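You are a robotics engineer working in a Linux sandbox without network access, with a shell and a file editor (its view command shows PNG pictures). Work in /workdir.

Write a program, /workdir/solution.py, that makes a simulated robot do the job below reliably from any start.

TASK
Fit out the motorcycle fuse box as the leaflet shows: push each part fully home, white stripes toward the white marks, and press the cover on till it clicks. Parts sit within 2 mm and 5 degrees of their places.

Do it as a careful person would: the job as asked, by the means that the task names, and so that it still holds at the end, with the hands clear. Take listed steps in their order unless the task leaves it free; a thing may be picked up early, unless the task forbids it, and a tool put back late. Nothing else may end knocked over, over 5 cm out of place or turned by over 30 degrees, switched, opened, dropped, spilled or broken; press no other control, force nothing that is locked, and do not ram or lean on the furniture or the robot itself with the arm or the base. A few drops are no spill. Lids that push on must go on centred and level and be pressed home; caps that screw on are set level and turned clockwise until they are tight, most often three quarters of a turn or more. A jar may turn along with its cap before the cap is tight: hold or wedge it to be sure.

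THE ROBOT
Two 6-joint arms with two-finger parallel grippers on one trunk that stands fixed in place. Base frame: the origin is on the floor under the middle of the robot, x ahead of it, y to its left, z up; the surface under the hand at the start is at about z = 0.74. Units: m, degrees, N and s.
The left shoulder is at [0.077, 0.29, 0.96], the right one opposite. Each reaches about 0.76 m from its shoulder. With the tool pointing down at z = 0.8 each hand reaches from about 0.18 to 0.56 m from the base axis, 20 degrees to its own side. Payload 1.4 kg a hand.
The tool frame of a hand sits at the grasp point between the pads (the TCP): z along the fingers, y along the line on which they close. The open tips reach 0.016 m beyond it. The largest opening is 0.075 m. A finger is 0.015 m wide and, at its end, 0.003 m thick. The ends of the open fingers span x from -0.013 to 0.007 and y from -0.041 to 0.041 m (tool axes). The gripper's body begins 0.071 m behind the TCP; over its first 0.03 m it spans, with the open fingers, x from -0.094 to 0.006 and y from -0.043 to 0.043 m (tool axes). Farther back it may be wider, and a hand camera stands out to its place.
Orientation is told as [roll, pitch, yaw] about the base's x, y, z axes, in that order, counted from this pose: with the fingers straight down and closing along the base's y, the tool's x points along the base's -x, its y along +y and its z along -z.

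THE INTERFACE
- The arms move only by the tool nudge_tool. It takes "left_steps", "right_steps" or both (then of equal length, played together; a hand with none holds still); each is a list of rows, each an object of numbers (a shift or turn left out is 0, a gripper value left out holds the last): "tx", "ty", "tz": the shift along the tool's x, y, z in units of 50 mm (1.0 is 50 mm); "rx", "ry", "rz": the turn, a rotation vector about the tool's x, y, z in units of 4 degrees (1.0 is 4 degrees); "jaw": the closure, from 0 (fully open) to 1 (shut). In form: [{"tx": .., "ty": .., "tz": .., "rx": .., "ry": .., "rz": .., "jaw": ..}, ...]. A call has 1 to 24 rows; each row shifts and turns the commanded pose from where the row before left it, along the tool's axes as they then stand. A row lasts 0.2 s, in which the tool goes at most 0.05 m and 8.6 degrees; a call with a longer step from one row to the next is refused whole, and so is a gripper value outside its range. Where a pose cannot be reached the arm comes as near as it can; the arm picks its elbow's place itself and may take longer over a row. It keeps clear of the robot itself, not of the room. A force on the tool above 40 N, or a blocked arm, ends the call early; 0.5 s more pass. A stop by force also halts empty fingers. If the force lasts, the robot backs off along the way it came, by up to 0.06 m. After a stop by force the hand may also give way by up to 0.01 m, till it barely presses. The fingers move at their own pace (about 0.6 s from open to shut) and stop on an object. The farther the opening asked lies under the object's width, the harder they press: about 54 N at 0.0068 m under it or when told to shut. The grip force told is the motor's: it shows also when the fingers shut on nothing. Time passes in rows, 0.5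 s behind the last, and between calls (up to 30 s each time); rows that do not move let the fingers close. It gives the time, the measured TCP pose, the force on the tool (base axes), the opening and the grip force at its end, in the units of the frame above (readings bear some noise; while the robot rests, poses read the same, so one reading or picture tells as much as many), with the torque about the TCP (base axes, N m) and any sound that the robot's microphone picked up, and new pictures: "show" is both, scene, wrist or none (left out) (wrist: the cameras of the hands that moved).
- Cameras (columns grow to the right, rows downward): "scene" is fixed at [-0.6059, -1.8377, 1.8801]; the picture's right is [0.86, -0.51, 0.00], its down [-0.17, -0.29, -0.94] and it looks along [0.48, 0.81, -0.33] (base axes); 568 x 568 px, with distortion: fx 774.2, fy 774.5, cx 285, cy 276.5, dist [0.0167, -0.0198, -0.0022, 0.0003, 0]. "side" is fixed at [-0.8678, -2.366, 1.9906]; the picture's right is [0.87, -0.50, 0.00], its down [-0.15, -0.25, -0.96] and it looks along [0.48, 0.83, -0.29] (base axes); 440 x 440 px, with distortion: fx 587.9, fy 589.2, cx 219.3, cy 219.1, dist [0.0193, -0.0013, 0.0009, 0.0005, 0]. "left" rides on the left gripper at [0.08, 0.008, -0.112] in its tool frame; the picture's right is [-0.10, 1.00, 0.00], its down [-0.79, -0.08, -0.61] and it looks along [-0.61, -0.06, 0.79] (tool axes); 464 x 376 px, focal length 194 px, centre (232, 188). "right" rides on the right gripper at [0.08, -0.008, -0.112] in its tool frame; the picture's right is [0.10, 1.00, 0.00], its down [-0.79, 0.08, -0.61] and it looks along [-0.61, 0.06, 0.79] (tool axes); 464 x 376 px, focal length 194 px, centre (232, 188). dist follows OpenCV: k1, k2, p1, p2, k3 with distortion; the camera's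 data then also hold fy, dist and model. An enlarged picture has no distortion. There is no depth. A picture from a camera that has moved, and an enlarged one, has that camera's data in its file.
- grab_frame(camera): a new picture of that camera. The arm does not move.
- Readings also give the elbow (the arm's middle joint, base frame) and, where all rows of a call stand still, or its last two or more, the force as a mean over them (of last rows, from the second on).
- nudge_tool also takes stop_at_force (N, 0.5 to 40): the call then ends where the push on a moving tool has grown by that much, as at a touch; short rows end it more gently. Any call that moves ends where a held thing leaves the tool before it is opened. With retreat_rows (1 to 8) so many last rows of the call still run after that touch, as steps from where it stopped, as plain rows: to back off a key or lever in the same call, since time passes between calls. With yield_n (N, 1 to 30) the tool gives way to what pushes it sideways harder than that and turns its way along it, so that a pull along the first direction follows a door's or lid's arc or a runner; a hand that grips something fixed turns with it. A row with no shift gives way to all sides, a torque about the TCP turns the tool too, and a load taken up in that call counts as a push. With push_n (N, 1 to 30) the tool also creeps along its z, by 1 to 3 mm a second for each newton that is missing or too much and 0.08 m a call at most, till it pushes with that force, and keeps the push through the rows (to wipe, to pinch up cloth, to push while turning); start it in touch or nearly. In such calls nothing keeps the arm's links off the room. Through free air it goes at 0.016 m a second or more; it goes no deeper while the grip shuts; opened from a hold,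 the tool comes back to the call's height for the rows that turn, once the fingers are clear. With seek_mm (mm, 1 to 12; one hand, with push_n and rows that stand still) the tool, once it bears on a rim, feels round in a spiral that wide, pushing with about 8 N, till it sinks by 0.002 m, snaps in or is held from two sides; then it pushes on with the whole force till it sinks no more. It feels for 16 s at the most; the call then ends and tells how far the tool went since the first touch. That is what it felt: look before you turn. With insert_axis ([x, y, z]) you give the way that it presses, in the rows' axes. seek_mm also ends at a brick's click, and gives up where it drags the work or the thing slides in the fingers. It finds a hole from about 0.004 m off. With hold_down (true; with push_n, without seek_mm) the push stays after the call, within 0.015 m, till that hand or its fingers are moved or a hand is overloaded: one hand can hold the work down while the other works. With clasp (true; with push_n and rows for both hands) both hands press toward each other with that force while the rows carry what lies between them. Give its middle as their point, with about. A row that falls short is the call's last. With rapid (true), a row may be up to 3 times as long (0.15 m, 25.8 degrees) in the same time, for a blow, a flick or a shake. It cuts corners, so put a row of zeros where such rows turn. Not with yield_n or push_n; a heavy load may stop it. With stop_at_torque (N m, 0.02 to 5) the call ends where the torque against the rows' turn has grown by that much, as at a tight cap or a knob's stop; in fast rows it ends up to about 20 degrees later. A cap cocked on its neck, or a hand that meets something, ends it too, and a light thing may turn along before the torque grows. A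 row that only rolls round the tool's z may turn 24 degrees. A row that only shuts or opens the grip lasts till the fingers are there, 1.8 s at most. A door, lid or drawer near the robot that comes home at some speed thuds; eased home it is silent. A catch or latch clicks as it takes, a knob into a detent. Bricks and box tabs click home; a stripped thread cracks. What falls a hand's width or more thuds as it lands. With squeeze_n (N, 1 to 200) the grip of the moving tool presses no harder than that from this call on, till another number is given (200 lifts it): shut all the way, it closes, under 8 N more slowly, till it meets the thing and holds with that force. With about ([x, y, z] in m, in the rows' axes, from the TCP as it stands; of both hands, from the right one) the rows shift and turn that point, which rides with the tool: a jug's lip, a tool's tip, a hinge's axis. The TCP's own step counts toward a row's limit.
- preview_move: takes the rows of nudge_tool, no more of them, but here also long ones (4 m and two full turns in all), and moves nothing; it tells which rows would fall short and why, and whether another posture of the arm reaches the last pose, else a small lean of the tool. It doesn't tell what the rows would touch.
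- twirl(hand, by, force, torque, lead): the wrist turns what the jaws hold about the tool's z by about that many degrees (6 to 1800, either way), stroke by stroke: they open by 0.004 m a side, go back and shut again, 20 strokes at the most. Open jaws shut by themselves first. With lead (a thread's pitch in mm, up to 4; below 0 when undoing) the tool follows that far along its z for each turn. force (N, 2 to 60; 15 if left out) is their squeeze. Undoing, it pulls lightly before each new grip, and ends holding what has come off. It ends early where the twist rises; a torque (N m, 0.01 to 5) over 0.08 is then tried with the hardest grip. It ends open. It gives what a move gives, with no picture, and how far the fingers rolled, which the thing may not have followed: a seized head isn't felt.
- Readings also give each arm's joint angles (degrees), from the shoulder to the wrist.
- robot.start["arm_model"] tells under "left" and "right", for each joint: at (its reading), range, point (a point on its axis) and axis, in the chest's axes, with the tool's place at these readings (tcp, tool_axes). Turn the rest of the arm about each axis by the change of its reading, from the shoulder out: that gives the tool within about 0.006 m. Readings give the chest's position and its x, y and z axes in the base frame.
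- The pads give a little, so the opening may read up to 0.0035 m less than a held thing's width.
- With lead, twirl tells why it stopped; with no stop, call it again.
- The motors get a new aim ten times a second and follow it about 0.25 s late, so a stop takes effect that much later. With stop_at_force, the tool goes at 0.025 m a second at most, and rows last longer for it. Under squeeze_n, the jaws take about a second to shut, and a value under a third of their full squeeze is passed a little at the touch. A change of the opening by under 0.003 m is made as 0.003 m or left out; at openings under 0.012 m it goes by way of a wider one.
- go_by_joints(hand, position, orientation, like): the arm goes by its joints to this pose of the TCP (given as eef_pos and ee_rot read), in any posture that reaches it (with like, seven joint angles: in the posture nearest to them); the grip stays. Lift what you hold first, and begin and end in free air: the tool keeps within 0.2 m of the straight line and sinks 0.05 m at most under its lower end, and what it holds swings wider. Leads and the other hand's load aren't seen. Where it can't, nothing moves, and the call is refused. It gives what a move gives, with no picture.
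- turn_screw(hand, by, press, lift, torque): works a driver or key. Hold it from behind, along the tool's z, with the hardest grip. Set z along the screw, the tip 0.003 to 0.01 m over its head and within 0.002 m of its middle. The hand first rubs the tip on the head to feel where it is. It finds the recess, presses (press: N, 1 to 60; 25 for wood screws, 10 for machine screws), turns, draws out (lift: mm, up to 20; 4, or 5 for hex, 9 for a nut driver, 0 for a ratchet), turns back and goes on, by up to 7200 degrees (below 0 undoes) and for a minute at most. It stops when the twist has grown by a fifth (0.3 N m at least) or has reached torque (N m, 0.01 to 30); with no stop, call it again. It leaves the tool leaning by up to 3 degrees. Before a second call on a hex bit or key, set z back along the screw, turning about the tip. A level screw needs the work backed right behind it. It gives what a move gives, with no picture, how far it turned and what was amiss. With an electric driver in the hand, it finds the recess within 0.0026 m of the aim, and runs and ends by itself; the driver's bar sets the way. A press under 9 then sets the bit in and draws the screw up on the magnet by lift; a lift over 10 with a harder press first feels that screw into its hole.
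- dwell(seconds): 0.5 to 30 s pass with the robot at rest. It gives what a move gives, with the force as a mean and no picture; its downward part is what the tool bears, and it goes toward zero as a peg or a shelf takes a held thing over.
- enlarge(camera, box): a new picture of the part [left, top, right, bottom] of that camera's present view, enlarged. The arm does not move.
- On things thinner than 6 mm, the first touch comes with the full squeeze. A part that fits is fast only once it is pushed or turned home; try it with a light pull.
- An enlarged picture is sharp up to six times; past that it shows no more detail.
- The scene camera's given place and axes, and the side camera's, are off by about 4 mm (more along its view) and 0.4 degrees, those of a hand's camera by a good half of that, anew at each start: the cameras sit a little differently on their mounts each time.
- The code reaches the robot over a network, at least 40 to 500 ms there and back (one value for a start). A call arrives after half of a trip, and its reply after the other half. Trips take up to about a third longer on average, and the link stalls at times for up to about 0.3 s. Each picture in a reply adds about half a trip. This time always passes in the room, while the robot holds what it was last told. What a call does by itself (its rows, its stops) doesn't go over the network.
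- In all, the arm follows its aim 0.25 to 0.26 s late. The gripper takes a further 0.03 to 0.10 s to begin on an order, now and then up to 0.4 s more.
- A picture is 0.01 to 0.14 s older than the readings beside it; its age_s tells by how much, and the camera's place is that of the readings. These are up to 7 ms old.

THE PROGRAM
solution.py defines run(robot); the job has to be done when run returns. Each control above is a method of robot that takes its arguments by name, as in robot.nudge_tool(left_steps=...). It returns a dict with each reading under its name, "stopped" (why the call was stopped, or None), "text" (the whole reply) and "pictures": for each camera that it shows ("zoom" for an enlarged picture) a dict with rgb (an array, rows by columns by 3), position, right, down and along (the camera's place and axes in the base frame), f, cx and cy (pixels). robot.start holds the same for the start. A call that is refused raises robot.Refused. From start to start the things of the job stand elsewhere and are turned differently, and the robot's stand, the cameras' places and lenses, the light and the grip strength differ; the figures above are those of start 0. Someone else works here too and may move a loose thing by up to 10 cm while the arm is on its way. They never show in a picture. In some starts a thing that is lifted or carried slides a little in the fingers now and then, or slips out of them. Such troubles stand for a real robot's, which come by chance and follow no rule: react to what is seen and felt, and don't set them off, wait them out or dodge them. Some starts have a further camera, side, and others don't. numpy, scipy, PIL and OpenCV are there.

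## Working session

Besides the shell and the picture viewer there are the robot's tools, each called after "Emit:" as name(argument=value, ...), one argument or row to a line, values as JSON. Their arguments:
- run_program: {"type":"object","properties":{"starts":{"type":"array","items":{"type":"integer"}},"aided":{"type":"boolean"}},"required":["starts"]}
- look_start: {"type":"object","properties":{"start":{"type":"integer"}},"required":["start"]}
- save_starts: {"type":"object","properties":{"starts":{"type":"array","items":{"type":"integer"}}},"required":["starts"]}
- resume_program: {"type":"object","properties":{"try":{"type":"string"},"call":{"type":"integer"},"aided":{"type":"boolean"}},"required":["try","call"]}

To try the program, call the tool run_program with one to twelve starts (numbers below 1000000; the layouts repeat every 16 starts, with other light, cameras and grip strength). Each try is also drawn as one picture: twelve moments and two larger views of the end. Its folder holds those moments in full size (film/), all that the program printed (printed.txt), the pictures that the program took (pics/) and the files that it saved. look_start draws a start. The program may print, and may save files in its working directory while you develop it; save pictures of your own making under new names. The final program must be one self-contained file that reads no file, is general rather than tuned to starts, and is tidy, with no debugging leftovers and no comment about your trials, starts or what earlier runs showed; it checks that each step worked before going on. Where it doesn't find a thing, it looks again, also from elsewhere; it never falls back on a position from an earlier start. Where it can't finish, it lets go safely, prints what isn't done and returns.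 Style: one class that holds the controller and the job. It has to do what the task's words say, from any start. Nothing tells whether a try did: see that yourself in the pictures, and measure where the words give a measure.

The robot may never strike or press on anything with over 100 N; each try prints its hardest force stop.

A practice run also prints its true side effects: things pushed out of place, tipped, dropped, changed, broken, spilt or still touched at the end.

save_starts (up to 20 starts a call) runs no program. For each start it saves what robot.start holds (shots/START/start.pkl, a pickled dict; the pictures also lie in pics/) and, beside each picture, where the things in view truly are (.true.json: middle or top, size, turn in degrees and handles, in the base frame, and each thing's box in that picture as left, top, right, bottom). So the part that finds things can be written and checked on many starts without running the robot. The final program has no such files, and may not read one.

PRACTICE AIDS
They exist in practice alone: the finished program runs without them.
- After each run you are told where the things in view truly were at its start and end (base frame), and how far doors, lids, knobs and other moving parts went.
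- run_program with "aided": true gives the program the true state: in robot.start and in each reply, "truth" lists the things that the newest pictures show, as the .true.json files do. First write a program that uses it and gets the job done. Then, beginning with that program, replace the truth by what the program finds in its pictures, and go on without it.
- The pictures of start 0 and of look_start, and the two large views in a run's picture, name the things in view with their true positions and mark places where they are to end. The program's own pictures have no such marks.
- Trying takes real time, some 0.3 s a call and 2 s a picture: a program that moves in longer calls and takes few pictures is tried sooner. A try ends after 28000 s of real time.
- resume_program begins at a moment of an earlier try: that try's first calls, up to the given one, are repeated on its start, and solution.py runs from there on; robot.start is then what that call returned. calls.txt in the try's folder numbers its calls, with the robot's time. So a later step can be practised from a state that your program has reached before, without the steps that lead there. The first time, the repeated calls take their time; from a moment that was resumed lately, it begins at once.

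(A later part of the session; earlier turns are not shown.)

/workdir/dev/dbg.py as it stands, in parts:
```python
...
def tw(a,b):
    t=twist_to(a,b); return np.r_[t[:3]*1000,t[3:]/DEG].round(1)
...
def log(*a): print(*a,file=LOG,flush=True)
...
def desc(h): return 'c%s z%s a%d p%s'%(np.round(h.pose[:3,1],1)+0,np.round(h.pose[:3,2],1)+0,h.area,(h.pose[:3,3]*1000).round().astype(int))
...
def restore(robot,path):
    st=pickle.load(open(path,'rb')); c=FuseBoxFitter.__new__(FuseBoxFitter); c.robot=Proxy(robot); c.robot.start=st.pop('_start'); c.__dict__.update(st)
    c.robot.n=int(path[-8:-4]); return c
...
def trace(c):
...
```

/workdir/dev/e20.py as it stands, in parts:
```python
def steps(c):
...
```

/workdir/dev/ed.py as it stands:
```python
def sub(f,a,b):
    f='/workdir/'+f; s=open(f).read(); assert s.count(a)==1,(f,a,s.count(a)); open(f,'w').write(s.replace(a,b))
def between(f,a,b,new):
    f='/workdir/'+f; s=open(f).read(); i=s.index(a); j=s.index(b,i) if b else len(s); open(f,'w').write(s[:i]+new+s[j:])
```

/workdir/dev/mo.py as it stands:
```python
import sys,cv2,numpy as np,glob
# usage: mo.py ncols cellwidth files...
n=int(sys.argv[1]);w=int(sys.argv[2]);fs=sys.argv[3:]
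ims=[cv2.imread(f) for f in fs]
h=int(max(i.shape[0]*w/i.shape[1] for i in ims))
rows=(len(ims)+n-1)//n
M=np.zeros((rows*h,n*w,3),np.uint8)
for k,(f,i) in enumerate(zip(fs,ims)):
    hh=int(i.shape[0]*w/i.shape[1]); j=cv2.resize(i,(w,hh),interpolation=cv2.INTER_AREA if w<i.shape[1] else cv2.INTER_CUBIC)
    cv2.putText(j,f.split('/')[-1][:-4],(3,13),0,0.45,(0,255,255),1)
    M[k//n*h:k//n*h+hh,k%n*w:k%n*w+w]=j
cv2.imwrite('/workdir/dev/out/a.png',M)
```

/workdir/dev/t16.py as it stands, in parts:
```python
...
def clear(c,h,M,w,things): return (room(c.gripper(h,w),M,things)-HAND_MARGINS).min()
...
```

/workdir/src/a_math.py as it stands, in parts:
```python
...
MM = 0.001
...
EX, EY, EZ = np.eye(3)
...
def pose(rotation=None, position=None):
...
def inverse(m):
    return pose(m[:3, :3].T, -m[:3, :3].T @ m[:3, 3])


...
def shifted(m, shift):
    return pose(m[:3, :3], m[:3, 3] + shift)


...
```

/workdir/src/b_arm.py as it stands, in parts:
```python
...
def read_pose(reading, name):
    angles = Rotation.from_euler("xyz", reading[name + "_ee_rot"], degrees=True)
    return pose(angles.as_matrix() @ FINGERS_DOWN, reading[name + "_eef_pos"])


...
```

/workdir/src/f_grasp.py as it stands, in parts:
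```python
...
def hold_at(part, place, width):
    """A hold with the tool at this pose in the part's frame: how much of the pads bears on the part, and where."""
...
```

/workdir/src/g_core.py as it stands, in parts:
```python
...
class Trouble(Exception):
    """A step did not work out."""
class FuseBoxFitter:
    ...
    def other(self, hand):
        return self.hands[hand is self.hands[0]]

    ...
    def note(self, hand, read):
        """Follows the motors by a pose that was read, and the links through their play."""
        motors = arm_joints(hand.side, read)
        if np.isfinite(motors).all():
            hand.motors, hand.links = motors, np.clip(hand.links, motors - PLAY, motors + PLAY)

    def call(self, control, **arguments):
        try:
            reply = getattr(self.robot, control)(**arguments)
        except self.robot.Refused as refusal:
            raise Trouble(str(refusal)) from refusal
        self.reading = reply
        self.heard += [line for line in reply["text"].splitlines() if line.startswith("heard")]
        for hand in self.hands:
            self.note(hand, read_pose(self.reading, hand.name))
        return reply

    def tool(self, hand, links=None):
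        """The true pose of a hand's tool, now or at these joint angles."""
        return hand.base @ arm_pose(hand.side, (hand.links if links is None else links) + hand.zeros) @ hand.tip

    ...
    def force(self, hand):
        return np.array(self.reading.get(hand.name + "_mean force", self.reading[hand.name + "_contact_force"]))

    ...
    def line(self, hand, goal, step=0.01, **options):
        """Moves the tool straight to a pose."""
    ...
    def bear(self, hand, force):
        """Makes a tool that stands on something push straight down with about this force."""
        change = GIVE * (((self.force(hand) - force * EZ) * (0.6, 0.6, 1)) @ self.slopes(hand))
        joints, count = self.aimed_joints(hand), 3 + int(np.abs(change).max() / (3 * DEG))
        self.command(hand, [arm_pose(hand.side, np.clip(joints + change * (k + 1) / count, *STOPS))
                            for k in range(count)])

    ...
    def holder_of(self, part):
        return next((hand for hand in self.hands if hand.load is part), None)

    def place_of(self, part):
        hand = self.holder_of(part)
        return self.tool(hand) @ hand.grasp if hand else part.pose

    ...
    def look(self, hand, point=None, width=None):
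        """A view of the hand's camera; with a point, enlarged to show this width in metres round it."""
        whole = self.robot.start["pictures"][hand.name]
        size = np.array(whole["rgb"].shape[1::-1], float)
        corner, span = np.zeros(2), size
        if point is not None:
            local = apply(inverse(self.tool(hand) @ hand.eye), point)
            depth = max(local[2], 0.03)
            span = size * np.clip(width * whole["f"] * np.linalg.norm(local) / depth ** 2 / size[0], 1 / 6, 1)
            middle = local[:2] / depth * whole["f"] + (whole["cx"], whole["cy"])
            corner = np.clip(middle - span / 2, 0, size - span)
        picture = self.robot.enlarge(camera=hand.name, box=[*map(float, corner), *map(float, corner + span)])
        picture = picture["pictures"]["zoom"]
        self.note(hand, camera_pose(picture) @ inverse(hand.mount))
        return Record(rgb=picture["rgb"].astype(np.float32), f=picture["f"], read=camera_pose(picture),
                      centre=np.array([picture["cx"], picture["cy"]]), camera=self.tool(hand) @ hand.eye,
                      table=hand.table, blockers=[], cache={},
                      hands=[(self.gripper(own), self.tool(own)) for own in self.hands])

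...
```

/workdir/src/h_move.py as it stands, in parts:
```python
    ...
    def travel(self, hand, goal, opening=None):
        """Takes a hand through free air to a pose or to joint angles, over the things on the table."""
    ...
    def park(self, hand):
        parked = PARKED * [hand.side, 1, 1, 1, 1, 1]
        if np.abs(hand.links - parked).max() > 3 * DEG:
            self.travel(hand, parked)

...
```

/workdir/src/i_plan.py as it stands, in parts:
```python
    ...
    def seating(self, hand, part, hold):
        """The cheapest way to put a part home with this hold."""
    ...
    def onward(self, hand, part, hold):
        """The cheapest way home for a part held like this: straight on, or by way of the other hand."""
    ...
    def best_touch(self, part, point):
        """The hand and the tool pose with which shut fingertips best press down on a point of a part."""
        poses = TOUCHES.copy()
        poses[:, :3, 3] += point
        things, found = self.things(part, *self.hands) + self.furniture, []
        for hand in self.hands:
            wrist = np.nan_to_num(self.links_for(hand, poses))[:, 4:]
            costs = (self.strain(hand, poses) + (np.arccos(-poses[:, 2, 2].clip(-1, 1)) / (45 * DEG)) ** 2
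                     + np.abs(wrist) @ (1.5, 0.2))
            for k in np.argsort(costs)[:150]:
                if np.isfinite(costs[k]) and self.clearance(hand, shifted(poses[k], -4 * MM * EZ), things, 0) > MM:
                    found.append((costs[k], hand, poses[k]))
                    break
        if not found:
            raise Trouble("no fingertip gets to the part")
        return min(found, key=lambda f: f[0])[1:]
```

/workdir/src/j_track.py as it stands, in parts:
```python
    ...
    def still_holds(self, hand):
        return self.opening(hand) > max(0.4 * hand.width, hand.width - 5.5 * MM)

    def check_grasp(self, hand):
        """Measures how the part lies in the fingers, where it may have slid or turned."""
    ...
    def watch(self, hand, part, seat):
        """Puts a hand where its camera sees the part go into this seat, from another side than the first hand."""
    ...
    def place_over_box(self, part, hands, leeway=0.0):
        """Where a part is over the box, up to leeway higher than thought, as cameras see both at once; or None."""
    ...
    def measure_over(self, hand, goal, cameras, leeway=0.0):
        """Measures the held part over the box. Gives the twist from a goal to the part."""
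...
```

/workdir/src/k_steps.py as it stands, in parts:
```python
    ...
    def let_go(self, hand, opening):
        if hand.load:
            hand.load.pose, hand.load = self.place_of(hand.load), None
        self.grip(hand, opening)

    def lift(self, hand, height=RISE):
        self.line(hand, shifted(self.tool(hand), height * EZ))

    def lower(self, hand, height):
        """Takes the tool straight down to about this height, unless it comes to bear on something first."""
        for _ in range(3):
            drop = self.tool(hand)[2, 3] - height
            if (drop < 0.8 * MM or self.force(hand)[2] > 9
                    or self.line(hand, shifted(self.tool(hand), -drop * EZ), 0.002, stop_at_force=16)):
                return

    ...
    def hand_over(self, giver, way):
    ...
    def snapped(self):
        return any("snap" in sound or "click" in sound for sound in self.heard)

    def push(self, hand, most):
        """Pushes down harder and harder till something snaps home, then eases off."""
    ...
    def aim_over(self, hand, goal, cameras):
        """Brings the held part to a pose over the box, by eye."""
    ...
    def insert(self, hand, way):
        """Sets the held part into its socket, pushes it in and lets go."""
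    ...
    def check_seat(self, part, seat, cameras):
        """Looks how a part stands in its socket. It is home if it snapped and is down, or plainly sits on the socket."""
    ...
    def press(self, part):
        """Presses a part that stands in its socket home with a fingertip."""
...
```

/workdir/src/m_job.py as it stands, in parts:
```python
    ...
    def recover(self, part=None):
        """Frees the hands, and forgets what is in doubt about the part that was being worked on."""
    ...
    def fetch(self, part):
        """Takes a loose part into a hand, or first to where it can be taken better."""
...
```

```bash
cd /workdir && R=runs/030_start64; python3 dev/mo.py 3 620 $R/d236* $R/d238* $R/d239* $R/d240* $R/d241* $R/d242*; sed -n '/^## call.*red fuse/,/^## call.*green/p' $R/trace.txt | sed -n '/> insert/,$p' | cut -c1-150 | grep -v "place_o"; sed -n '/^## call.*blue fuse/,/^## call.*orange/p' $R/trace.txt | sed -n '/> insert/,$p' | cut -c1-150 | grep -v "place_o"
```

```text
> insert @630 left c[0 1 0] z[0.6 0 -0.8] a63 p[-4  0 21] 1.2 [-42 61 -33 36 23 -42]
  over [-1 -2.9 29.2 -0.2 0.1 1.6]
  settle [-0.5 0 0.6]
  over [-0.5 0.1 9.7 0.3 -0.5 -0.6]
  over [-0.3 -0.3 6.1 0.6 -1 -1.1]
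  bear 14 [-5 3 14] [-0.3 -0.1 3.5 0.9 -0.7]
  bear 18 [-5 2 20] [-0.6 1.3 1.7 1.3 -0.7]
  bear 22 [-4 2 23] [-1.7 2.6 -1 1.6 -0.6]
  bear 26 [-4 1 26] [-3.7 3.8 -3.2 1.9 -0.3]
  bear 30 [-3 2 26] [-6 4.7 -8 2.6 0.5]
  bear 2 [2 -3 6] [-0.8 1.7 3.4 1.6 -1.3]
  bear 2 [0 1 -2] [0.3 0.1 6.3 1.4 -1.3]
  over [0.1 -0.3 4.5 1.3 -1.3 -1.2]
  over [0.1 0.3 4.3 -2.6 -0.9 -0.1]
> seat red fuse not home []
> touch_down @659 right red fuse [28 58 -33 50 -1 5]
  d158 track s0.95 n89 [0.6 -0.7 -0.5 -0.3 0.1 0]
  d159 track s0.94 n92 [-0.7 -0.3 0.5 -0.1 0 0]
  settle [0.1 0.6 6.2] [0.9 0.6 -0.7]
  bear 14 [-3 -1 12] None
  bear 18 [-1 -1 20] None
  bear 22 [-3 -2 22] None
  bear 26 [-2 -1 26] None
  bear 30 [-2 -1 28] None
  bear 34 [0 0 32] None
  bear 38 [1 0 39] None
  call 678 row 4 (right hand): the force on the tool passed its limit at 42 N (the readings are from after the stop); the commanded pose is now the me
  bear 2 [1 0 4] None
  over [-0.5 0.3 0.2 0.5 -1.2 2.1]
> seat red fuse HOME []
## call 681 green fuse t=1181 cpu=92
> insert @815 right c[0 1 0] z[0.4 0 -0.9] a76 p[-3 -1 21] 0.6 [23 47 -9 33 -6 24]
  over [-0.6 -2.2 26 0.1 1.1 -0.4]
  settle [1.6 0.4 3.7] [0.8 0.2 -1.7] [1.1 0.2 -1.7] [-0.5 0.1 -1]
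  over [-1.3 0.1 8.3 -0.5 0.3 0]
  settle [-1.2 0.3 -0.9] [-1.4 0.3 -0.5] [-1.3 0.3 0] [-1.2 0.4 0.1] [1.3 -1.1 0.2] [0.9 -1 0]
  over [0.5 -1.2 8.9 0.6 0.2 -0.5]
  settle [0.5 -1.4 -0.4] [0.4 1 0] [-0.3 0.6 -0.3] [-0.4 0.8 -0.1] [-0.7 0.3 0.2] [2.3 1.8 3.1]
  over [1.6 1.9 12 1.6 0 -0.1]
  settle [1.6 1.3 2.7]R [0.1 -0.8 0.7] [0.5 0.5 -1.5] [0.5 0.6 -1.3] [0.1 0.4 -1.4]
  over [0.1 0.3 7.3 -0.3 0 0.1]
  over [0.3 0.3 5.8 -0.3 -0.1 0.1]
  bear 14 [-4 -2 15] [0.8 0.2 3.8 -0.4 0]
  bear 18 [-2 0 20] [-0.6 -0.1 1.9 -0.5 0.1]
  bear 22 [-3 -1 22] [-0.5 0.7 2.4 -0.5 0.1]
  bear 26 [-3 -1 27] [-3.5 -0.9 -0.6 -0.7 0.5]
  bear 30 [-1 0 27] [-6 -1.7 -4.2 -0.9 0.9]
  bear 2 [2 1 6] [-0.3 1.2 4 -0.4 -0.2]
  over [0.3 0.3 4.2 -0.2 -0.1 0.3]
  over [0.4 0.1 4.1 0.3 0.4 -0.2]
> seat blue fuse not home []
> touch_down @866 right blue fuse [23 63 -42 62 0 0]
  d211 track s0.97 n88 [-0.2 -1 0.6 -0.3 0.4 0.2]
  d212 track s0.96 n82 [-0.8 -0.9 -0.9 -0.1 0 0]
  settle [-0.3 -1 5.9] [3.1 1 1.8] [-2.2 -1.3 -0.8] [0.9 0.3 -0.2]
  bear 14 [0 -1 14] None
  bear 18 [-1 -1 19] None
  bear 22 [0 0 23] None
  bear 26 [1 0 25] None
  bear 30 [1 1 29] None
  bear 34 [1 1 30] None
  call 886  ['heard: snap'] [1 0 36] 0.0
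  bear 38 [1 0 36] None
  bear 2 [0 1 9] None
  bear 2 [2 1 3] None
  over [-0.3 -0.4 0.8 0.8 -0.7 0.2]
> seat blue fuse HOME ['heard: snap']
## call 890 orange fuse t=1528 cpu=110
```

View /workdir/dev/out/a.png

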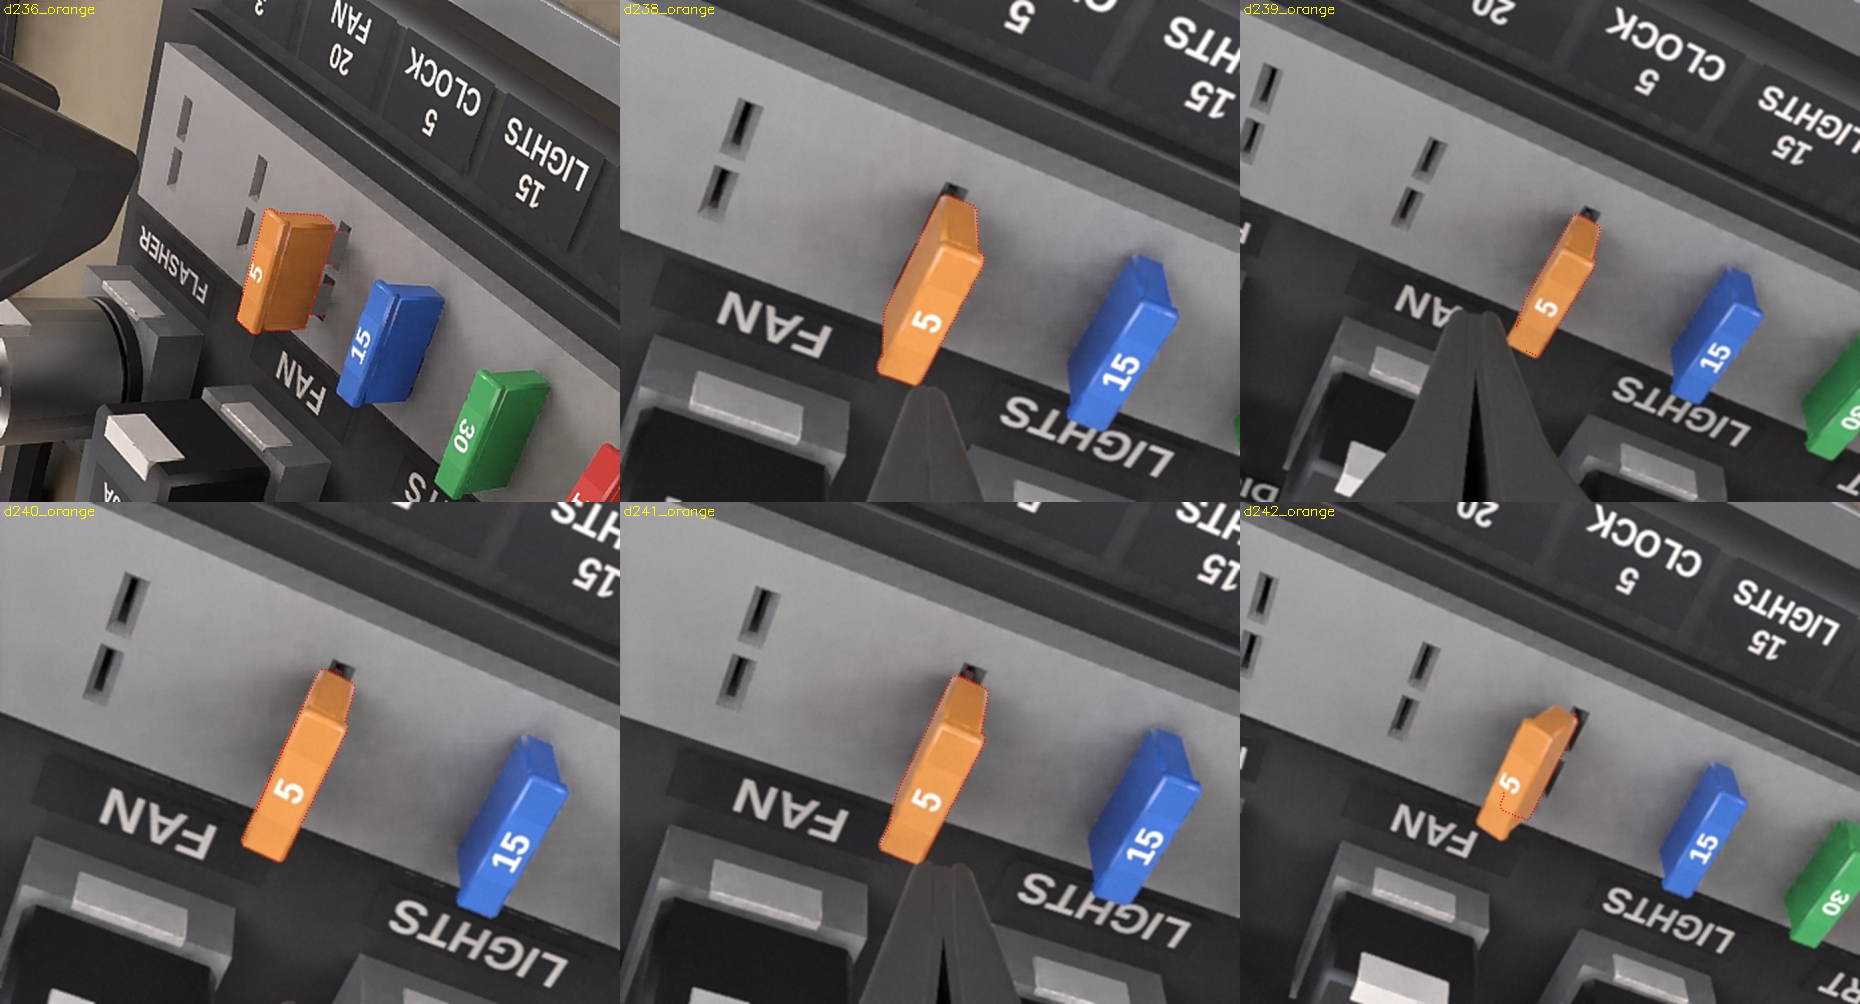

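```bash
cd /workdir && cat > dev/snaps.py <<'E'
import sys,re
for d in sys.argv[1:]:
    out=[]; cur=None; last=''
    for l in open(d+'/trace.txt'):
        if l.startswith('## call'): name=l.split()[3][:4]
        if l.startswith('> insert'): kind='i'; F=[]
        if l.startswith('> touch'): kind='p'; F=[]
        m=re.match(r'  bear (\d+) \[(\S+) (\S+) (\S+)\]',l)
        if m and m[1]!='2': F.append(m[4])
        if 'passed its limit' in l and l.startswith('  call') and 'F' in dir(): F.append('X')
        if l.startswith('> seat'): out.append('%s:%s%s%s'%(name,kind,'/'.join(F[-2:]),'*' if 'snap' in l or 'click' in l else '?' if 'HOME' in l else ''))
    print(d[5:],*out)
E
python3 dev/snaps.py runs/030*; R=runs/030_start72;  grep -E "^(!!|##)" $R/trace.txt | cut -c1-200; sed -n '/^## call.*red fuse/,/^## call.*blue/p' $R/trace.txt | sed -n '/> insert/,$p' | cut -c1-130 | grep -vE "place_o|settle|track|check_g" | head -120
```

```text
030_start64 igni:i19/26* diod:i14/21* star:i18/21* ligh:i18/20* fan:i24/28* flas:i21/24* red:i26/26 red:p39/X? gree:i22/23* blue:i27/27 blue:p30/36* oran:i26/26 oran:p39/X oran:p38/X? yell:i21/21* purp:i26/25*
030_start72 igni:i23/24* diod:i26/26* star:i18/22* ligh:i16/22* fan:i18/21* flas:i20/24* red:i14/16* gree:i26/28 gree:p38/X gree:p33/X gree:i25/27 gree:p37/X gree:p34/X gree:p32/X gree:i26/27 gree:p39/X gree:p39/X gree:p33/X gree:i26/27 gree:p39/X gree:p37/X gree:p34/X
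## call 175 diode t=254 cpu=35
!! TROUBLE @178 diode it is out of reach bring_out/drag
!! TROUBLE @185 diode it is out of reach bring_out/drag
!! TROUBLE @192 diode it is out of reach bring_out/drag
## call 220 fan relay t=347 cpu=70
## call 252 ignition module t=405 cpu=76
## call 322 diode t=501 cpu=82
!! TROUBLE @335 diode the fingers came down on something fit/fetch/pick_up/come_down_on
## call 407 start relay t=636 cpu=102
## call 462 lights relay t=710 cpu=107
## call 556 fan relay t=825 cpu=115
!! TROUBLE @561 fan relay the part is not where it was fit/fetch/pick_up/come_down_on/track
## call 630 flasher t=924 cpu=122
## call 694 red fuse t=1018 cpu=128
## call 764 green fuse t=1110 cpu=134
!! TROUBLE @882 green fuse the part is not where it was fit/press/touch_down/track
!! TROUBLE @995 green fuse stopped in row 6 (right hand): the force on the tool passed its limit at 43 N (the readings are from after the stop); the commanded pose is now the measured one fit/fetch/pi
!! TROUBLE @1104 green fuse stopped in row 7 (left hand): the force on the tool passed its limit at 43 N (the readings are from after the stop); the commanded pose is now the measured one fit/fetch/pi
!! TROUBLE @1212 green fuse stopped in row 6 (right hand): the force on the tool passed its limit at 55 N (the readings are from after the stop); the commanded pose is now the measured one fit/fetch/p
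!! TROUBLE @1216 green fuse stopped in row 3 (right hand): the force on the tool passed its limit at 50 N (the readings are from after the stop); the commanded pose is now the measured one fit/carry_o
!! TROUBLE @1220 green fuse stopped in row 3 (right hand): the force on the tool passed its limit at 47 N (the readings are from after the stop); the commanded pose is now the measured one fit/carry_o
!! TROUBLE @1224 green fuse stopped in row 3 (right hand): the force on the tool passed its limit at 49 N (the readings are from after the stop); the commanded pose is now the measured one fit/carry_o
!! TROUBLE @1228 green fuse stopped in row 3 (right hand): the force on the tool passed its limit at 49 N (the readings are from after the stop); the commanded pose is now the measured one fit/carry_o
!! TROUBLE @1231 None stopped in row 3 (right hand): the force on the tool passed its limit at 54 N (the readings are from after the stop); the commanded pose is now the measured one put_aside/lay_dow
!! TROUBLE @1234 None stopped in row 5 (right hand): the held thing left the tool; the commanded pose is now the measured one put_aside/lay_down/travel/command
> insert @730 right c[0 -1 0] z[-0.6 0 -0.8] a57 p[ 5  0 21] 1.2 [37 52 -16 26 -21 32]
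  over [-0.8 2.3 31.6 0.2 -0.6 0]
  over [1.2 0.4 7.7 0.2 -0.6 0.3]
  over [0.9 0 8.8 0.1 -0.2 0.1]
  over [0.9 -0.2 8.3 0.1 -0.1 0.1]
  over [0.9 0.5 4.8 0.3 -0.1 0.6]
  bear 14 [-3 -2 14] [1.4 0.7 1.7 0.3 0.2]
  call 759  ['heard: snap'] [-1 -1 16] 4.4
  bear 18 [-1 -1 16] [0.8 0.4 -1.8 0.6 0]
  bear 2 [1 1 2] [2.3 0.7 0.4 1 -0.1]
  over [0.1 0.1 0.9 -0.2 -0.2 -0.3]
> seat red fuse HOME ['heard: snap']
## call 764 green fuse t=1110 cpu=134
> pick_up @769 green fuse left c[-1 0 0] z[0 -1 0] a22 p[ 0 14  0] 3.2 [395 317 742]
  d185 shut at [0.6 -1.3 0.2 0.4 -0.1 -0.2] [-1 0 3] 17.4
> hand_over @781 left c[-1 0 0] z[0 -1 0] a32 p[ 0 13  0] -> c[0 -1 0] z[-0.4 0 -0.9] a70 p[ 4  0 21] 2.4
  d190 shut at [-0.6 1.4 1.7 -0.7 0.8 -0.9] [-3 -1 2] 4.4
> insert @800 right c[0 -1 0] z[-0.4 0 -0.9] a48 p[ 4  0 23] 1.0 [32 58 -30 45 -12 30]
  over [-0.8 -0.3 28.5 -0.4 -0.5 -0.2]
  over [-1.6 1.4 7.7 0.3 -0.2 -0.1]
  over [-0.5 -0.7 9.2 0.4 0 0]
  over [0.7 0.3 5.8 0.9 -0.2 0]
  bear 14 [-1 -1 17] [0.4 0 3.9 0.5 1.4]
  bear 18 [-4 -1 18] [0.6 0.5 4.7 0.5 1.6]
  bear 22 [-3 -1 22] [-0.1 0.2 3.8 0.3 1.5]
  bear 26 [-1 -1 26] [-3.1 -0.8 0.7 -0.5 1]
  bear 30 [-1 -1 28] [-4.3 -1.6 -2.9 -1.1 0.6]
  bear 2 [-2 -1 2] [-0.3 1.7 5.1 0.1 1.6]
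  over [0.3 0.3 4.7 0.9 -0.2 0.6]
  over [0.3 0.2 4.6 0.8 -0.4 0.2]
> seat green fuse not home []
> touch_down @835 right green fuse [31 59 -35 47 -1 0]
  bear 14 [1 3 5] None
  bear 18 [0 1 17] None
  bear 22 [-2 0 21] None
  bear 26 [0 0 26] None
  bear 30 [-2 0 27] None
  bear 34 [-2 -1 34] None
  bear 38 [-3 -1 38] None
  call 857 row 2 (right hand): the force on the tool passed its limit at 43 N (the readings are from after the stop); the commande
  bear 2 [-3 -2 1] None
  over [-0.1 0 5.3 -2 0.2 0.1]
> seat green fuse not home []
> touch_down @860 right green fuse [31 59 -35 47 -1 0]
  bear 14 [-2 -1 3] None
  bear 18 [0 0 22] None
  bear 22 [-2 -1 21] None
  bear 26 [0 0 27] None
  bear 30 [-1 0 27] None
  bear 34 [-2 -1 33] None
  call 876 row 5 (right hand): the force on the tool passed its limit at 41 N (the readings are from after the stop); the commande
  bear 2 [0 0 -1] None
  over None
> seat green fuse not home []
> touch_down @879 right green fuse [31 60 -34 46 -1 0]
  d211 find green fuse [550 -20] s0.78 e31 s0.64 e3 s0.51 e1 n95 up [0 0 1] z29 True 1s
> pick_up @888 green fuse right c[0 1 0] z[0.4 0 -0.9] a71 p[-4  0 21] 1.3 [525 -39 776]
  d214 shut at [0.5 0.3 -0.2 0.2 -0.4 0.1] [-1 0 1] 4.4
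> insert @900 right c[0 1 0] z[0.4 0 -0.9] a81 p[-3  0 20] 0.8 [32 56 -25 39 -13 29]
  over [0.5 -1.7 28.9 -0.1 -0.7 0.5]
  over [0.5 0 10 0 -0.6 0.7]
  over [0.6 0.3 5.9 0.3 -0.9 1.2]
  bear 14 [-4 -3 14] [0.3 0.2 4.4 0.2 -0.8]
  bear 18 [-3 -2 21] [-1 0 2.7 0.1 -0.7]
  bear 22 [-2 -1 23] [-2.1 -0.6 0.9 0.1 -0.6]
  bear 26 [-1 -1 25] [-3.8 -1.6 -1.2 -0.1 -0.4]
  bear 30 [-2 -2 27] [-5.3 -2.7 -4.8 -0.6 0.2]
  bear 2 [0 -1 4] [-0.5 0.5 4.2 0.1 -0.8]
  over [1.2 0.6 3.9 0 -0.7 1.5]
  over [0.3 0 4.8 2.3 -0.4 0.1]
> seat green fuse not home []
> touch_down @925 left green fuse [-37 60 -36 41 -1 -2]
  bear 14 [-3 1 13] None
  bear 18 [-4 2 18] None
  bear 22 [-3 1 23] None
  bear 26 [-1 -2 20] None
  bear 30 [0 -2 25] None
  bear 34 [1 -2 29] None
  bear 38 [-3 2 37] None
  call 943 row 2 (left hand): the force on the tool passed its limit at 42 N (the readings are from after the stop); the commanded
  bear 2 [1 -1 0] None
  over [-0.3 -1.2 5 0 -0.3 -0.4]
> seat green fuse not home []
> touch_down @946 left green fuse [-37 60 -36 41 -1 -2]
  bear 14 [-1 1 14] None
  bear 18 [-2 2 18] None
  bear 22 [-3 2 23] None
  bear 26 [-4 3 26] None
  bear 30 [-2 1 27] None
  bear 34 [-2 2 34] None
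  call 960 row 5 (left hand): the force on the tool passed its limit at 40 N (the readings are from after the stop); the commanded
  bear 2 [0 0 0] None
  over [-0.2 -1.4 5.3 -0.1 -0.2 0]
> seat green fuse not home []
> touch_down @963 left green fuse [-37 60 -36 41 -1 -2]
  bear 14 [-4 3 11] None
  bear 18 [-3 2 22] None
  bear 22 [-3 2 23] None
  bear 26 [-2 1 26] None
  bear 30 [-2 1 27] None
  bear 34 [-3 2 32] None
  call 980 row 5 (left hand): the force on the tool passed its limit at 42 N (the readings are from after the stop); the commanded
  bear 2 [3 -2 0] None
  over [0.5 -1.1 7.3 -0.5 -0.3 -0.2]
> seat green fuse not home []
> pick_up @985 green fuse right c[0 1 0] z[0.4 0 -0.9] a70 p[-4  0 21] 1.3 [523 -36 781]
  d237 shut at [0.5 -0.2 -0.2 0.3 -0.4 -0.1] [0 0 1] 4.4
  call 995 row 6 (right hand): the force on the tool passed its limit at 43 N (the readings are from after the stop); the commande
!! TROUBLE @995 green fuse stopped in row 6 (right hand): the force on the tool passed its limit at 43 N (the readings are from af
  call 996 row 4 (right hand): the force on the tool passed its limit at 43 N (the readings are from after the stop); the commande
> insert @997 right c[0 1 0] z[0.4 0 -0.9] a67 p[-4  0 22] 1.7 [32 60 -33 48 -12 31]
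  over [0.2 -0.9 11 0.2 0.6 1.2]
  over [-0.9 0.8 6.9 0.1 -0.9 0.5]
  over [-0.6 0.2 6.3 0.3 -0.8 0.1]
  over [-0.3 -0.4 5.7 0.3 -1 0.2]
  bear 14 [-3 -2 11] [-1.5 -1.8 0.5 0 -0.5]
  bear 18 [-1 -1 21] [-2.8 -2.4 -2.5 -0.1 -0.4]
  bear 22 [-1 0 22] [-3.2 -2.8 -3.3 0 -0.3]
  bear 26 [-2 -1 26] [-4.4 -3.7 -4.7 -0.3 0]
  bear 30 [-2 -2 27] [-6.6 -5.5 -9.5 -0.8 0.7]
```

```bash
cd /workdir && R=runs/030_start72; sed -n '/^> insert @800/,/^> pick_up @888/p' $R/trace.txt | grep -E "^  d[0-9]|^>" | cut -c1-80; python3 dev/mo.py 3 620 $R/d199* $R/d201* $R/d203* $R/d206* $R/d209* $R/d211*
```

```text
> insert @800 right c[0 -1 0] z[-0.4 0 -0.9] a48 p[ 4  0 23] 1.0 [32 58 -30 45 -
  d192 place_o s0.74 n43 [1.1 -1.6 0.8 -0.6 0.5 0.4]
  d193 place_o s0.88 n74 [0.3 0.2 0.3 1.5 -0.8 -0.8]
  d194 place_o s0.75 n42 [-1.2 1.3 -1.2 0 0 0.5]
  d195 place_o s0.85 n77 [-0.1 0 0 0.9 0 -0.5]
  d196 place_o s0.78 n41 [-0.5 -0.5 -0.7 -0.5 0.3 0.7]
  d197 place_o s0.86 n77 [0.1 -0.1 -0.1 0.9 0.2 -0.9]
  d198 place_o s0.77 n43 [0.1 0.3 1 0.2 0.2 -0.4]
  d199 place_o s0.82 n64 [0.3 -0.1 -0.3 0.5 -0.1 -0.2]
  d200 place_o s0.75 n30 [0.3 -1.3 -0.3 -0.4 0.4 1]
  d201 place_o s0.81 n56 [0.3 0 -0.2 0 -0.3 -0.6]
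  d202 place_o s0.86 n82 [-0.9 0 5.9 0.9 -0.1 0.4]
  d203 place_o s0.92 n82 [0.7 0.3 -0.7 0 -0.2 -0.6]
> seat green fuse not home []
> touch_down @835 right green fuse [31 59 -35 47 -1 0]
  d204 track s0.93 n89 [0.2 -0.9 -0.7 -0.3 0.5 -0.2]
  d205 track s0.90 n93 [-0.2 -0.2 0.3 -0.3 0 0.2]
  d206 place_o s0.93 n72 [-0.2 -0.1 5.4 -2.4 0.4 0.2]
> seat green fuse not home []
> touch_down @860 right green fuse [31 59 -35 47 -1 0]
  d207 track s0.91 n94 [1.3 -0.6 0.4 -0.2 0.7 -0.2]
  d208 track s0.91 n96 [-1.1 -0.3 -1.3 0 0.2 0.2]
  d209 place_o s0.45 n66 [1.1 -3.6 3.7 1.2 0.5 -0.3]
> seat green fuse not home []
> touch_down @879 right green fuse [31 60 -34 46 -1 0]
  d210 track s0.39 n89 [2.4 -3.3 3.2 0.3 0.4 -0.6]
  d211 find green fuse [550 -20] s0.78 e31 s0.64 e3 s0.51 e1 n95 up [0 0 1] z29 
> pick_up @888 green fuse right c[0 1 0] z[0.4 0 -0.9] a71 p[-4  0 21] 1.3 [525 
```

View /workdir/dev/out/a.png

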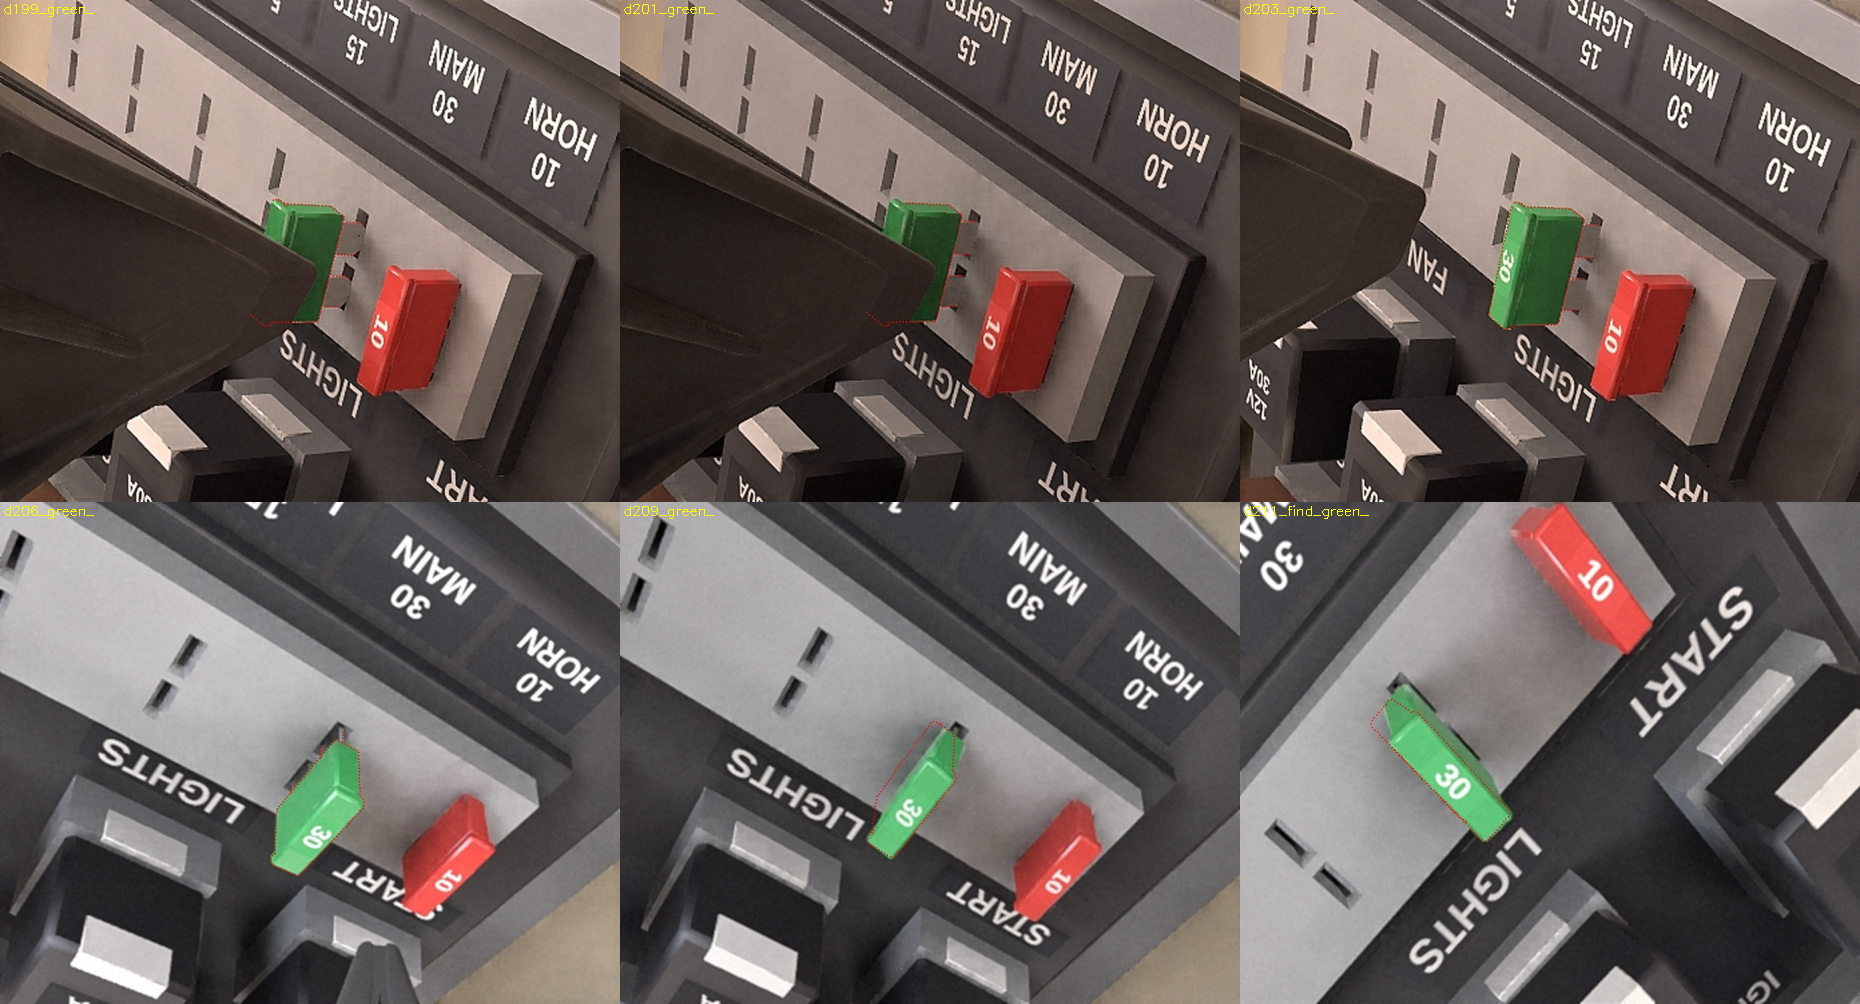

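```bash
cd /workdir && cat > dev/e21.py <<'E'
def to_seat(c,p):
    while True:
        h=c.holder_of(p)
        if not h: c.fetch(p); continue
        c.check_grasp(h); hold=hold_at(p,inverse(h.grasp),h.width); way=c.seating(h,p,hold)
        if way.cost>2+2*p.handings: way=c.onward(h,p,hold)
        if way.take is None: break
        p.handings+=1; c.hand_over(h,way)
    w=c.other(h); c.park(w); c.travel(h,shifted(way.seat,(p.length+0.022)*EZ)@inverse(h.grasp)); cams=[h]+[w]*c.watch(w,p,way.seat); c.measure_over(h,way.seat,cams)
    log('>> hold',desc(hold)); return h,w,way,cams
def run(robot):
    c=restore(robot,'/workdir/runs/030_start72/state_0764.pkl'); trace(c)
    for p in c.parts[7:10]:
        h,w,way,cams=to_seat(c,p)
        def see():
            keep=h.grasp; h.grasp=inverse(c.tool(h))@last[0]; q=c.place_over_box(p,[w],3*MM); h.grasp=keep
            if q is None: return None
            last[0]=shifted(q,-2*MM*EZ); return tw(way.seat,q)
        for k in range(3):
            c.heard.clear(); c.aim_over(h,shifted(way.seat,(p.length+2.5*MM)*EZ),cams)
            c.lower(h,c.tool(h)[2,3]+way.seat[2,3]+0.5*p.length-c.place_of(p)[2,3]); m=c.measure_over(h,way.seat,cams,3*MM); last=[c.place_of(p)]
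            log('>> TRY',p.name,tw(way.seat,c.place_of(p)),c.force(h).round())
            try:
                for f in range(10,40,4):
                    c.bear(h,f); log('>>  ',f,c.force(h).round(),see(),c.heard or '')
                    if c.snapped(): break
            except Trouble as e: log('>> stop',see(),c.heard)
            for _ in range(3):
                if c.force(h)[2]>6: c.bear(h,2)
            log('>> eased',see()); c.measure_over(h,way.seat,cams,3*MM); log('>> hold',desc(hold_at(p,inverse(h.grasp),h.width)))
            if k==2: break
            c.heard.clear(); z=c.tool(h)[2,3]
            try:
                for f in range(8,40,5):
                    c.bear(h,-f); log('>>  pull',f,c.force(h).round(),round((c.tool(h)[2,3]-z)*1000),c.heard or '')
                    if c.force(h)[2]>-f+7: break
            except Trouble as e: log('>> stop',e); break
            if not c.still_holds(h): break
            c.line(h,shifted(way.seat,0.02*EZ)@inverse(h.grasp)); c.check_grasp(h); c.measure_over(h,way.seat,cams)
        c.let_go(h,way.opening); p.pose=way.seat; p.home=True; c.lift(h)
E
./mk dev/dbg.py dev/e21.py
```

```text
(no output)
```

Emit:
resume_program(
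  try="030_start72",
  call=764,
)

```text
start 72: the program crashed; ended at 1256 s after 116 calls; force stops 0; side effects: wf fuse1 is still touched; picture: runs/031_start72/film.png
truly, at the start (base frame, m): red blade fuse middle [0.409, 0.067, 0.742], turned -39.0 degrees; green blade fuse middle [0.417, 0.324, 0.742], turned 110.0 degrees; blue blade fuse middle [0.453, 0.121, 0.742], turned -90.0 degrees; orange blade fuse middle [0.415, 0.008, 0.742], turned -92.0 degrees; yellow blade fuse middle [0.411, 0.152, 0.742], turned 65.0 degrees; purple blade fuse middle [0.494, 0.072, 0.742], turned 108.0 degrees; black relay middle [0.57, -0.219, 0.754], turned 179.0 degrees; black relay middle [0.673, -0.324, 0.754], turned -57.0 degrees; black relay middle [0.297, -0.166, 0.754], turned 151.0 degrees; flasher can middle [0.353, 0.18, 0.755], turned -24.0 degrees; ignition module middle [0.445, -0.205, 0.754], turned -9.0 degrees; brown diode middle [0.686, -0.091, 0.746], turned -84.0 degrees; clear fuse cover middle [0.345, -0.086, 0.752], turned 174.0 degrees; relay holder middle [0.545, -0.35, 0.748], turned -90.0 degrees; fuse holder middle [0.535, 0.21, 0.748], turned -90.0 degrees
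truly, at the end (base frame, m): red blade fuse middle [0.51, -0.005, 0.778], turned -90.0 degrees; green blade fuse middle [0.526, -0.025, 0.812], turned -91.0 degrees; blue blade fuse middle [0.453, 0.121, 0.742], turned -90.0 degrees; orange blade fuse middle [0.415, 0.008, 0.742], turned -92.0 degrees; yellow blade fuse middle [0.411, 0.152, 0.742], turned 65.0 degrees; purple blade fuse middle [0.494, 0.072, 0.742], turned 108.0 degrees; black relay middle [0.562, -0.045, 0.782], turned -91.0 degrees; black relay middle [0.562, -0.095, 0.782], turned -89.0 degrees; black relay middle [0.562, 0.005, 0.782], turned -90.0 degrees; flasher can middle [0.562, -0.145, 0.786], turned -90.0 degrees; ignition module middle [0.614, -0.03, 0.79], turned -90.0 degrees; brown diode middle [0.614, -0.12, 0.779], turned -90.0 degrees; clear fuse cover middle [0.345, -0.086, 0.752], turned 174.0 degrees; fuse holder middle [0.535, 0.21, 0.748], turned -90.0 degrees; leaflet middle [0.831, 0.021, 0.873], turned -91.0 degrees; relay holder middle [0.545, -0.35, 0.748], turned -90.0 degrees
Traceback (most recent call last):
  File "solution.py", line 2155, in run
    c.line(h,shifted(way.seat,0.02*EZ)@inverse(h.grasp)); c.check_grasp(h); c.measure_over(h,way.seat,cams)
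    ~~~~~~^^^^^^^^^^^^^^^^^^^^^^^^^^^^^^^^^^^^^^^^^^^^^^
  File "solution.py", line 910, in line
    raise Trouble("out of reach")
<run_path>.Trouble: out of reach
```

```bash
cd /workdir; grep '^>>' runs/031*/trace.txt | cut -c3-110
```

```text
 hold c[0 -1 0] z[-0.4 0 -0.9] a62 p[ 5  0 22]
 TRY green fuse [-0.3 0.2 5.8 0.1 -0.4 0.2] [0 0 10]
   10 [0 0 9] [-0.2 0.1 5.7 0.1 -0.4 0] 
   14 [-1 -1 15] [-0.1 0.1 4.7 0.3 -0.6 0.1] 
   18 [-1 0 18] [0.1 -0.1 4 0.3 -0.5 -0.1] 
   22 [-2 -2 21] [0.2 -0.1 3.2 0.3 -0.3 0.1] 
   26 [-3 -2 27] None 
   30 [-3 -2 27] None ['heard: snap']
 eased [0.3 -0.1 -0.1 0.1 -0.1 -0.1]
 hold c[0 -1 0] z[-0.4 0 -0.9] a82 p[ 5  1 21]
  pull 8 [2 1 -10] 2 
  pull 13 [4 2 -13] 3 
  pull 18 [4 2 -19] 4 
  pull 23 [5 3 -24] 6 
  pull 28 [0 0 -23] 8 
  pull 33 [3 2 0] 50 ['heard: pop']
 TRY green fuse [0.2 0.3 5.6 0 0 -0.5] [0 0 11]
   10 [-1 0 10] [0.2 0.2 5.5 -0.1 -0.1 -0.8] 
   14 [-1 -1 14] [0.3 0.1 5.2 0.3 -0.5 -0.6] 
   18 [-1 -1 18] [0.5 0 4.2 0.2 -0.4 -0.6] 
   22 [-3 -1 23] [0.5 -0.2 4.1 0.2 -0.3 -0.5] 
   26 [-3 -2 26] [1.6 0.5 1.4 0.2 -0.2 -0.4] 
   30 [-1 -1 28] [0.7 -0.5 3.5 0.3 -0.3 -0.5] 
   34 [-2 -1 33] None 
   38 [-3 -2 34] None 
 eased None
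 hold c[0 -1 0] z[-0.2 0 -1] a124 p[ 1  0 18]
  pull 8 [1 0 -13] 3 
  pull 13 [0 -2 -14] 4 
  pull 18 [4 3 -13] 4 
  pull 23 [2 1 -20] 8 
  pull 28 [2 1 0] 37 ['heard: pop']
```

```bash
cd /workdir && python3 - <<'E'
import sys; sys.path.insert(0,'dev')
from ed import *
sub('src/g_core.py','''        try:
            reply = getattr(self.robot, control)(**arguments)
        except self.robot.Refused as refusal:
            raise Trouble(str(refusal)) from refusal
        self.reading = reply
        self.heard += [line for line in reply["text"].splitlines() if line.startswith("heard")]
        for hand in self.hands:
            self.note(hand, read_pose(self.reading, hand.name))
        return reply
''','''        """Calls a control of the robot, and takes in the sounds and readings of its reply."""
        try:
            reply = getattr(self.robot, control)(**arguments)
        except self.robot.Refused as refusal:
            raise Trouble(str(refusal)) from refusal
        self.heard += [line for line in reply["text"].splitlines() if line.startswith("heard")]
        if "left_eef_pos" in reply:
            self.reading = reply
            for hand in self.hands:
                self.note(hand, read_pose(reply, hand.name))
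        return reply
''')
sub('src/g_core.py','picture = self.robot.enlarge(camera=hand.name,','picture = self.call("enlarge", camera=hand.name,')
sub('src/i_plan.py','''                     + np.abs(wrist) @ (1.5, 0.2))
''','''                     + np.abs(wrist) @ (1.5, 0.2))
            if part.kind == "fuse":
                costs[(np.abs(poses[:, :3, 0] @ part.pose[:3, 1]) < 0.8) | (np.abs(poses[:, 2, 0]) > 0.01)] = np.inf
''')
E
cat > dev/e22.py <<'E'
def run(robot):
    c=restore(robot,'/workdir/runs/030_start72/state_0764.pkl'); trace(c); steps(c)
    r=robot.enlarge(camera='left',box=[0,0,100,100]); log('>>',list(r.keys()),r['text'][:300])
    for p in c.parts[7:12]:
        h,w,way,cams=to_seat(c,p); log('>> grip',c.reading[h.name+'_finger_force'])
        c.heard.clear(); c.aim_over(h,shifted(way.seat,(p.length+2.5*MM)*EZ),cams)
        c.lower(h,c.tool(h)[2,3]+way.seat[2,3]+0.5*p.length-c.place_of(p)[2,3]); m=c.measure_over(h,way.seat,cams,3*MM)
        c.push(h,14); c.let_go(h,way.opening); p.pose=way.seat; p.presses=3; c.lift(h); c.check_seat(p,way.seat,cams); log('>> stands',tw(way.seat,p.pose))
        try:
            while p.presses>1 and not p.home: c.press(p)
        except Trouble as e: log('>> trouble',e); c.recover()
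        p.pose=way.seat; p.home=True
E
sed -n '1,/^def run/p' dev/e21.py | head -n -1 > dev/seat.py; ./mk dev/dbg.py dev/e20.py dev/seat.py dev/e22.py
```

```text
(no output)
```

Emit:
resume_program(
  try="030_start72",
  call=764,
)

```text
start 72: the program ran to its end; ended at 1929 s after 564 calls; force stops 8, the hardest at 49 N; side effects: none; picture: runs/032_start72/film.png
truly, at the start (base frame, m): red blade fuse middle [0.409, 0.067, 0.742], turned -39.0 degrees; green blade fuse middle [0.417, 0.324, 0.742], turned 110.0 degrees; blue blade fuse middle [0.453, 0.121, 0.742], turned -90.0 degrees; orange blade fuse middle [0.415, 0.008, 0.742], turned -92.0 degrees; yellow blade fuse middle [0.411, 0.152, 0.742], turned 65.0 degrees; purple blade fuse middle [0.494, 0.072, 0.742], turned 108.0 degrees; black relay middle [0.57, -0.219, 0.754], turned 179.0 degrees; black relay middle [0.673, -0.324, 0.754], turned -57.0 degrees; black relay middle [0.297, -0.166, 0.754], turned 151.0 degrees; flasher can middle [0.353, 0.18, 0.755], turned -24.0 degrees; ignition module middle [0.445, -0.205, 0.754], turned -9.0 degrees; brown diode middle [0.686, -0.091, 0.746], turned -84.0 degrees; clear fuse cover middle [0.345, -0.086, 0.752], turned 174.0 degrees; relay holder middle [0.545, -0.35, 0.748], turned -90.0 degrees; fuse holder middle [0.535, 0.21, 0.748], turned -90.0 degrees
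truly, at the end (base frame, m): red blade fuse middle [0.51, -0.005, 0.778], turned -90.0 degrees; blue blade fuse middle [0.51, -0.047, 0.776], turned 90.0 degrees; orange blade fuse middle [0.51, -0.083, 0.777], turned 90.0 degrees; yellow blade fuse middle [0.51, -0.106, 0.781], turned -90.0 degrees; purple blade fuse middle [0.509, -0.135, 0.777], turned -90.0 degrees; black relay middle [0.562, -0.045, 0.782], turned -91.0 degrees; black relay middle [0.562, -0.095, 0.782], turned -89.0 degrees; black relay middle [0.562, 0.005, 0.782], turned -90.0 degrees; flasher can middle [0.562, -0.145, 0.786], turned -90.0 degrees; ignition module middle [0.614, -0.03, 0.79], turned -90.0 degrees; brown diode middle [0.614, -0.12, 0.779], turned -90.0 degrees; clear fuse cover middle [0.345, -0.086, 0.752], turned 174.0 degrees; relay holder middle [0.545, -0.35, 0.748], turned -90.0 degrees; leaflet middle [0.831, 0.021, 0.873], turned -91.0 degrees; fuse holder middle [0.535, 0.21, 0.748], turned -90.0 degrees
```

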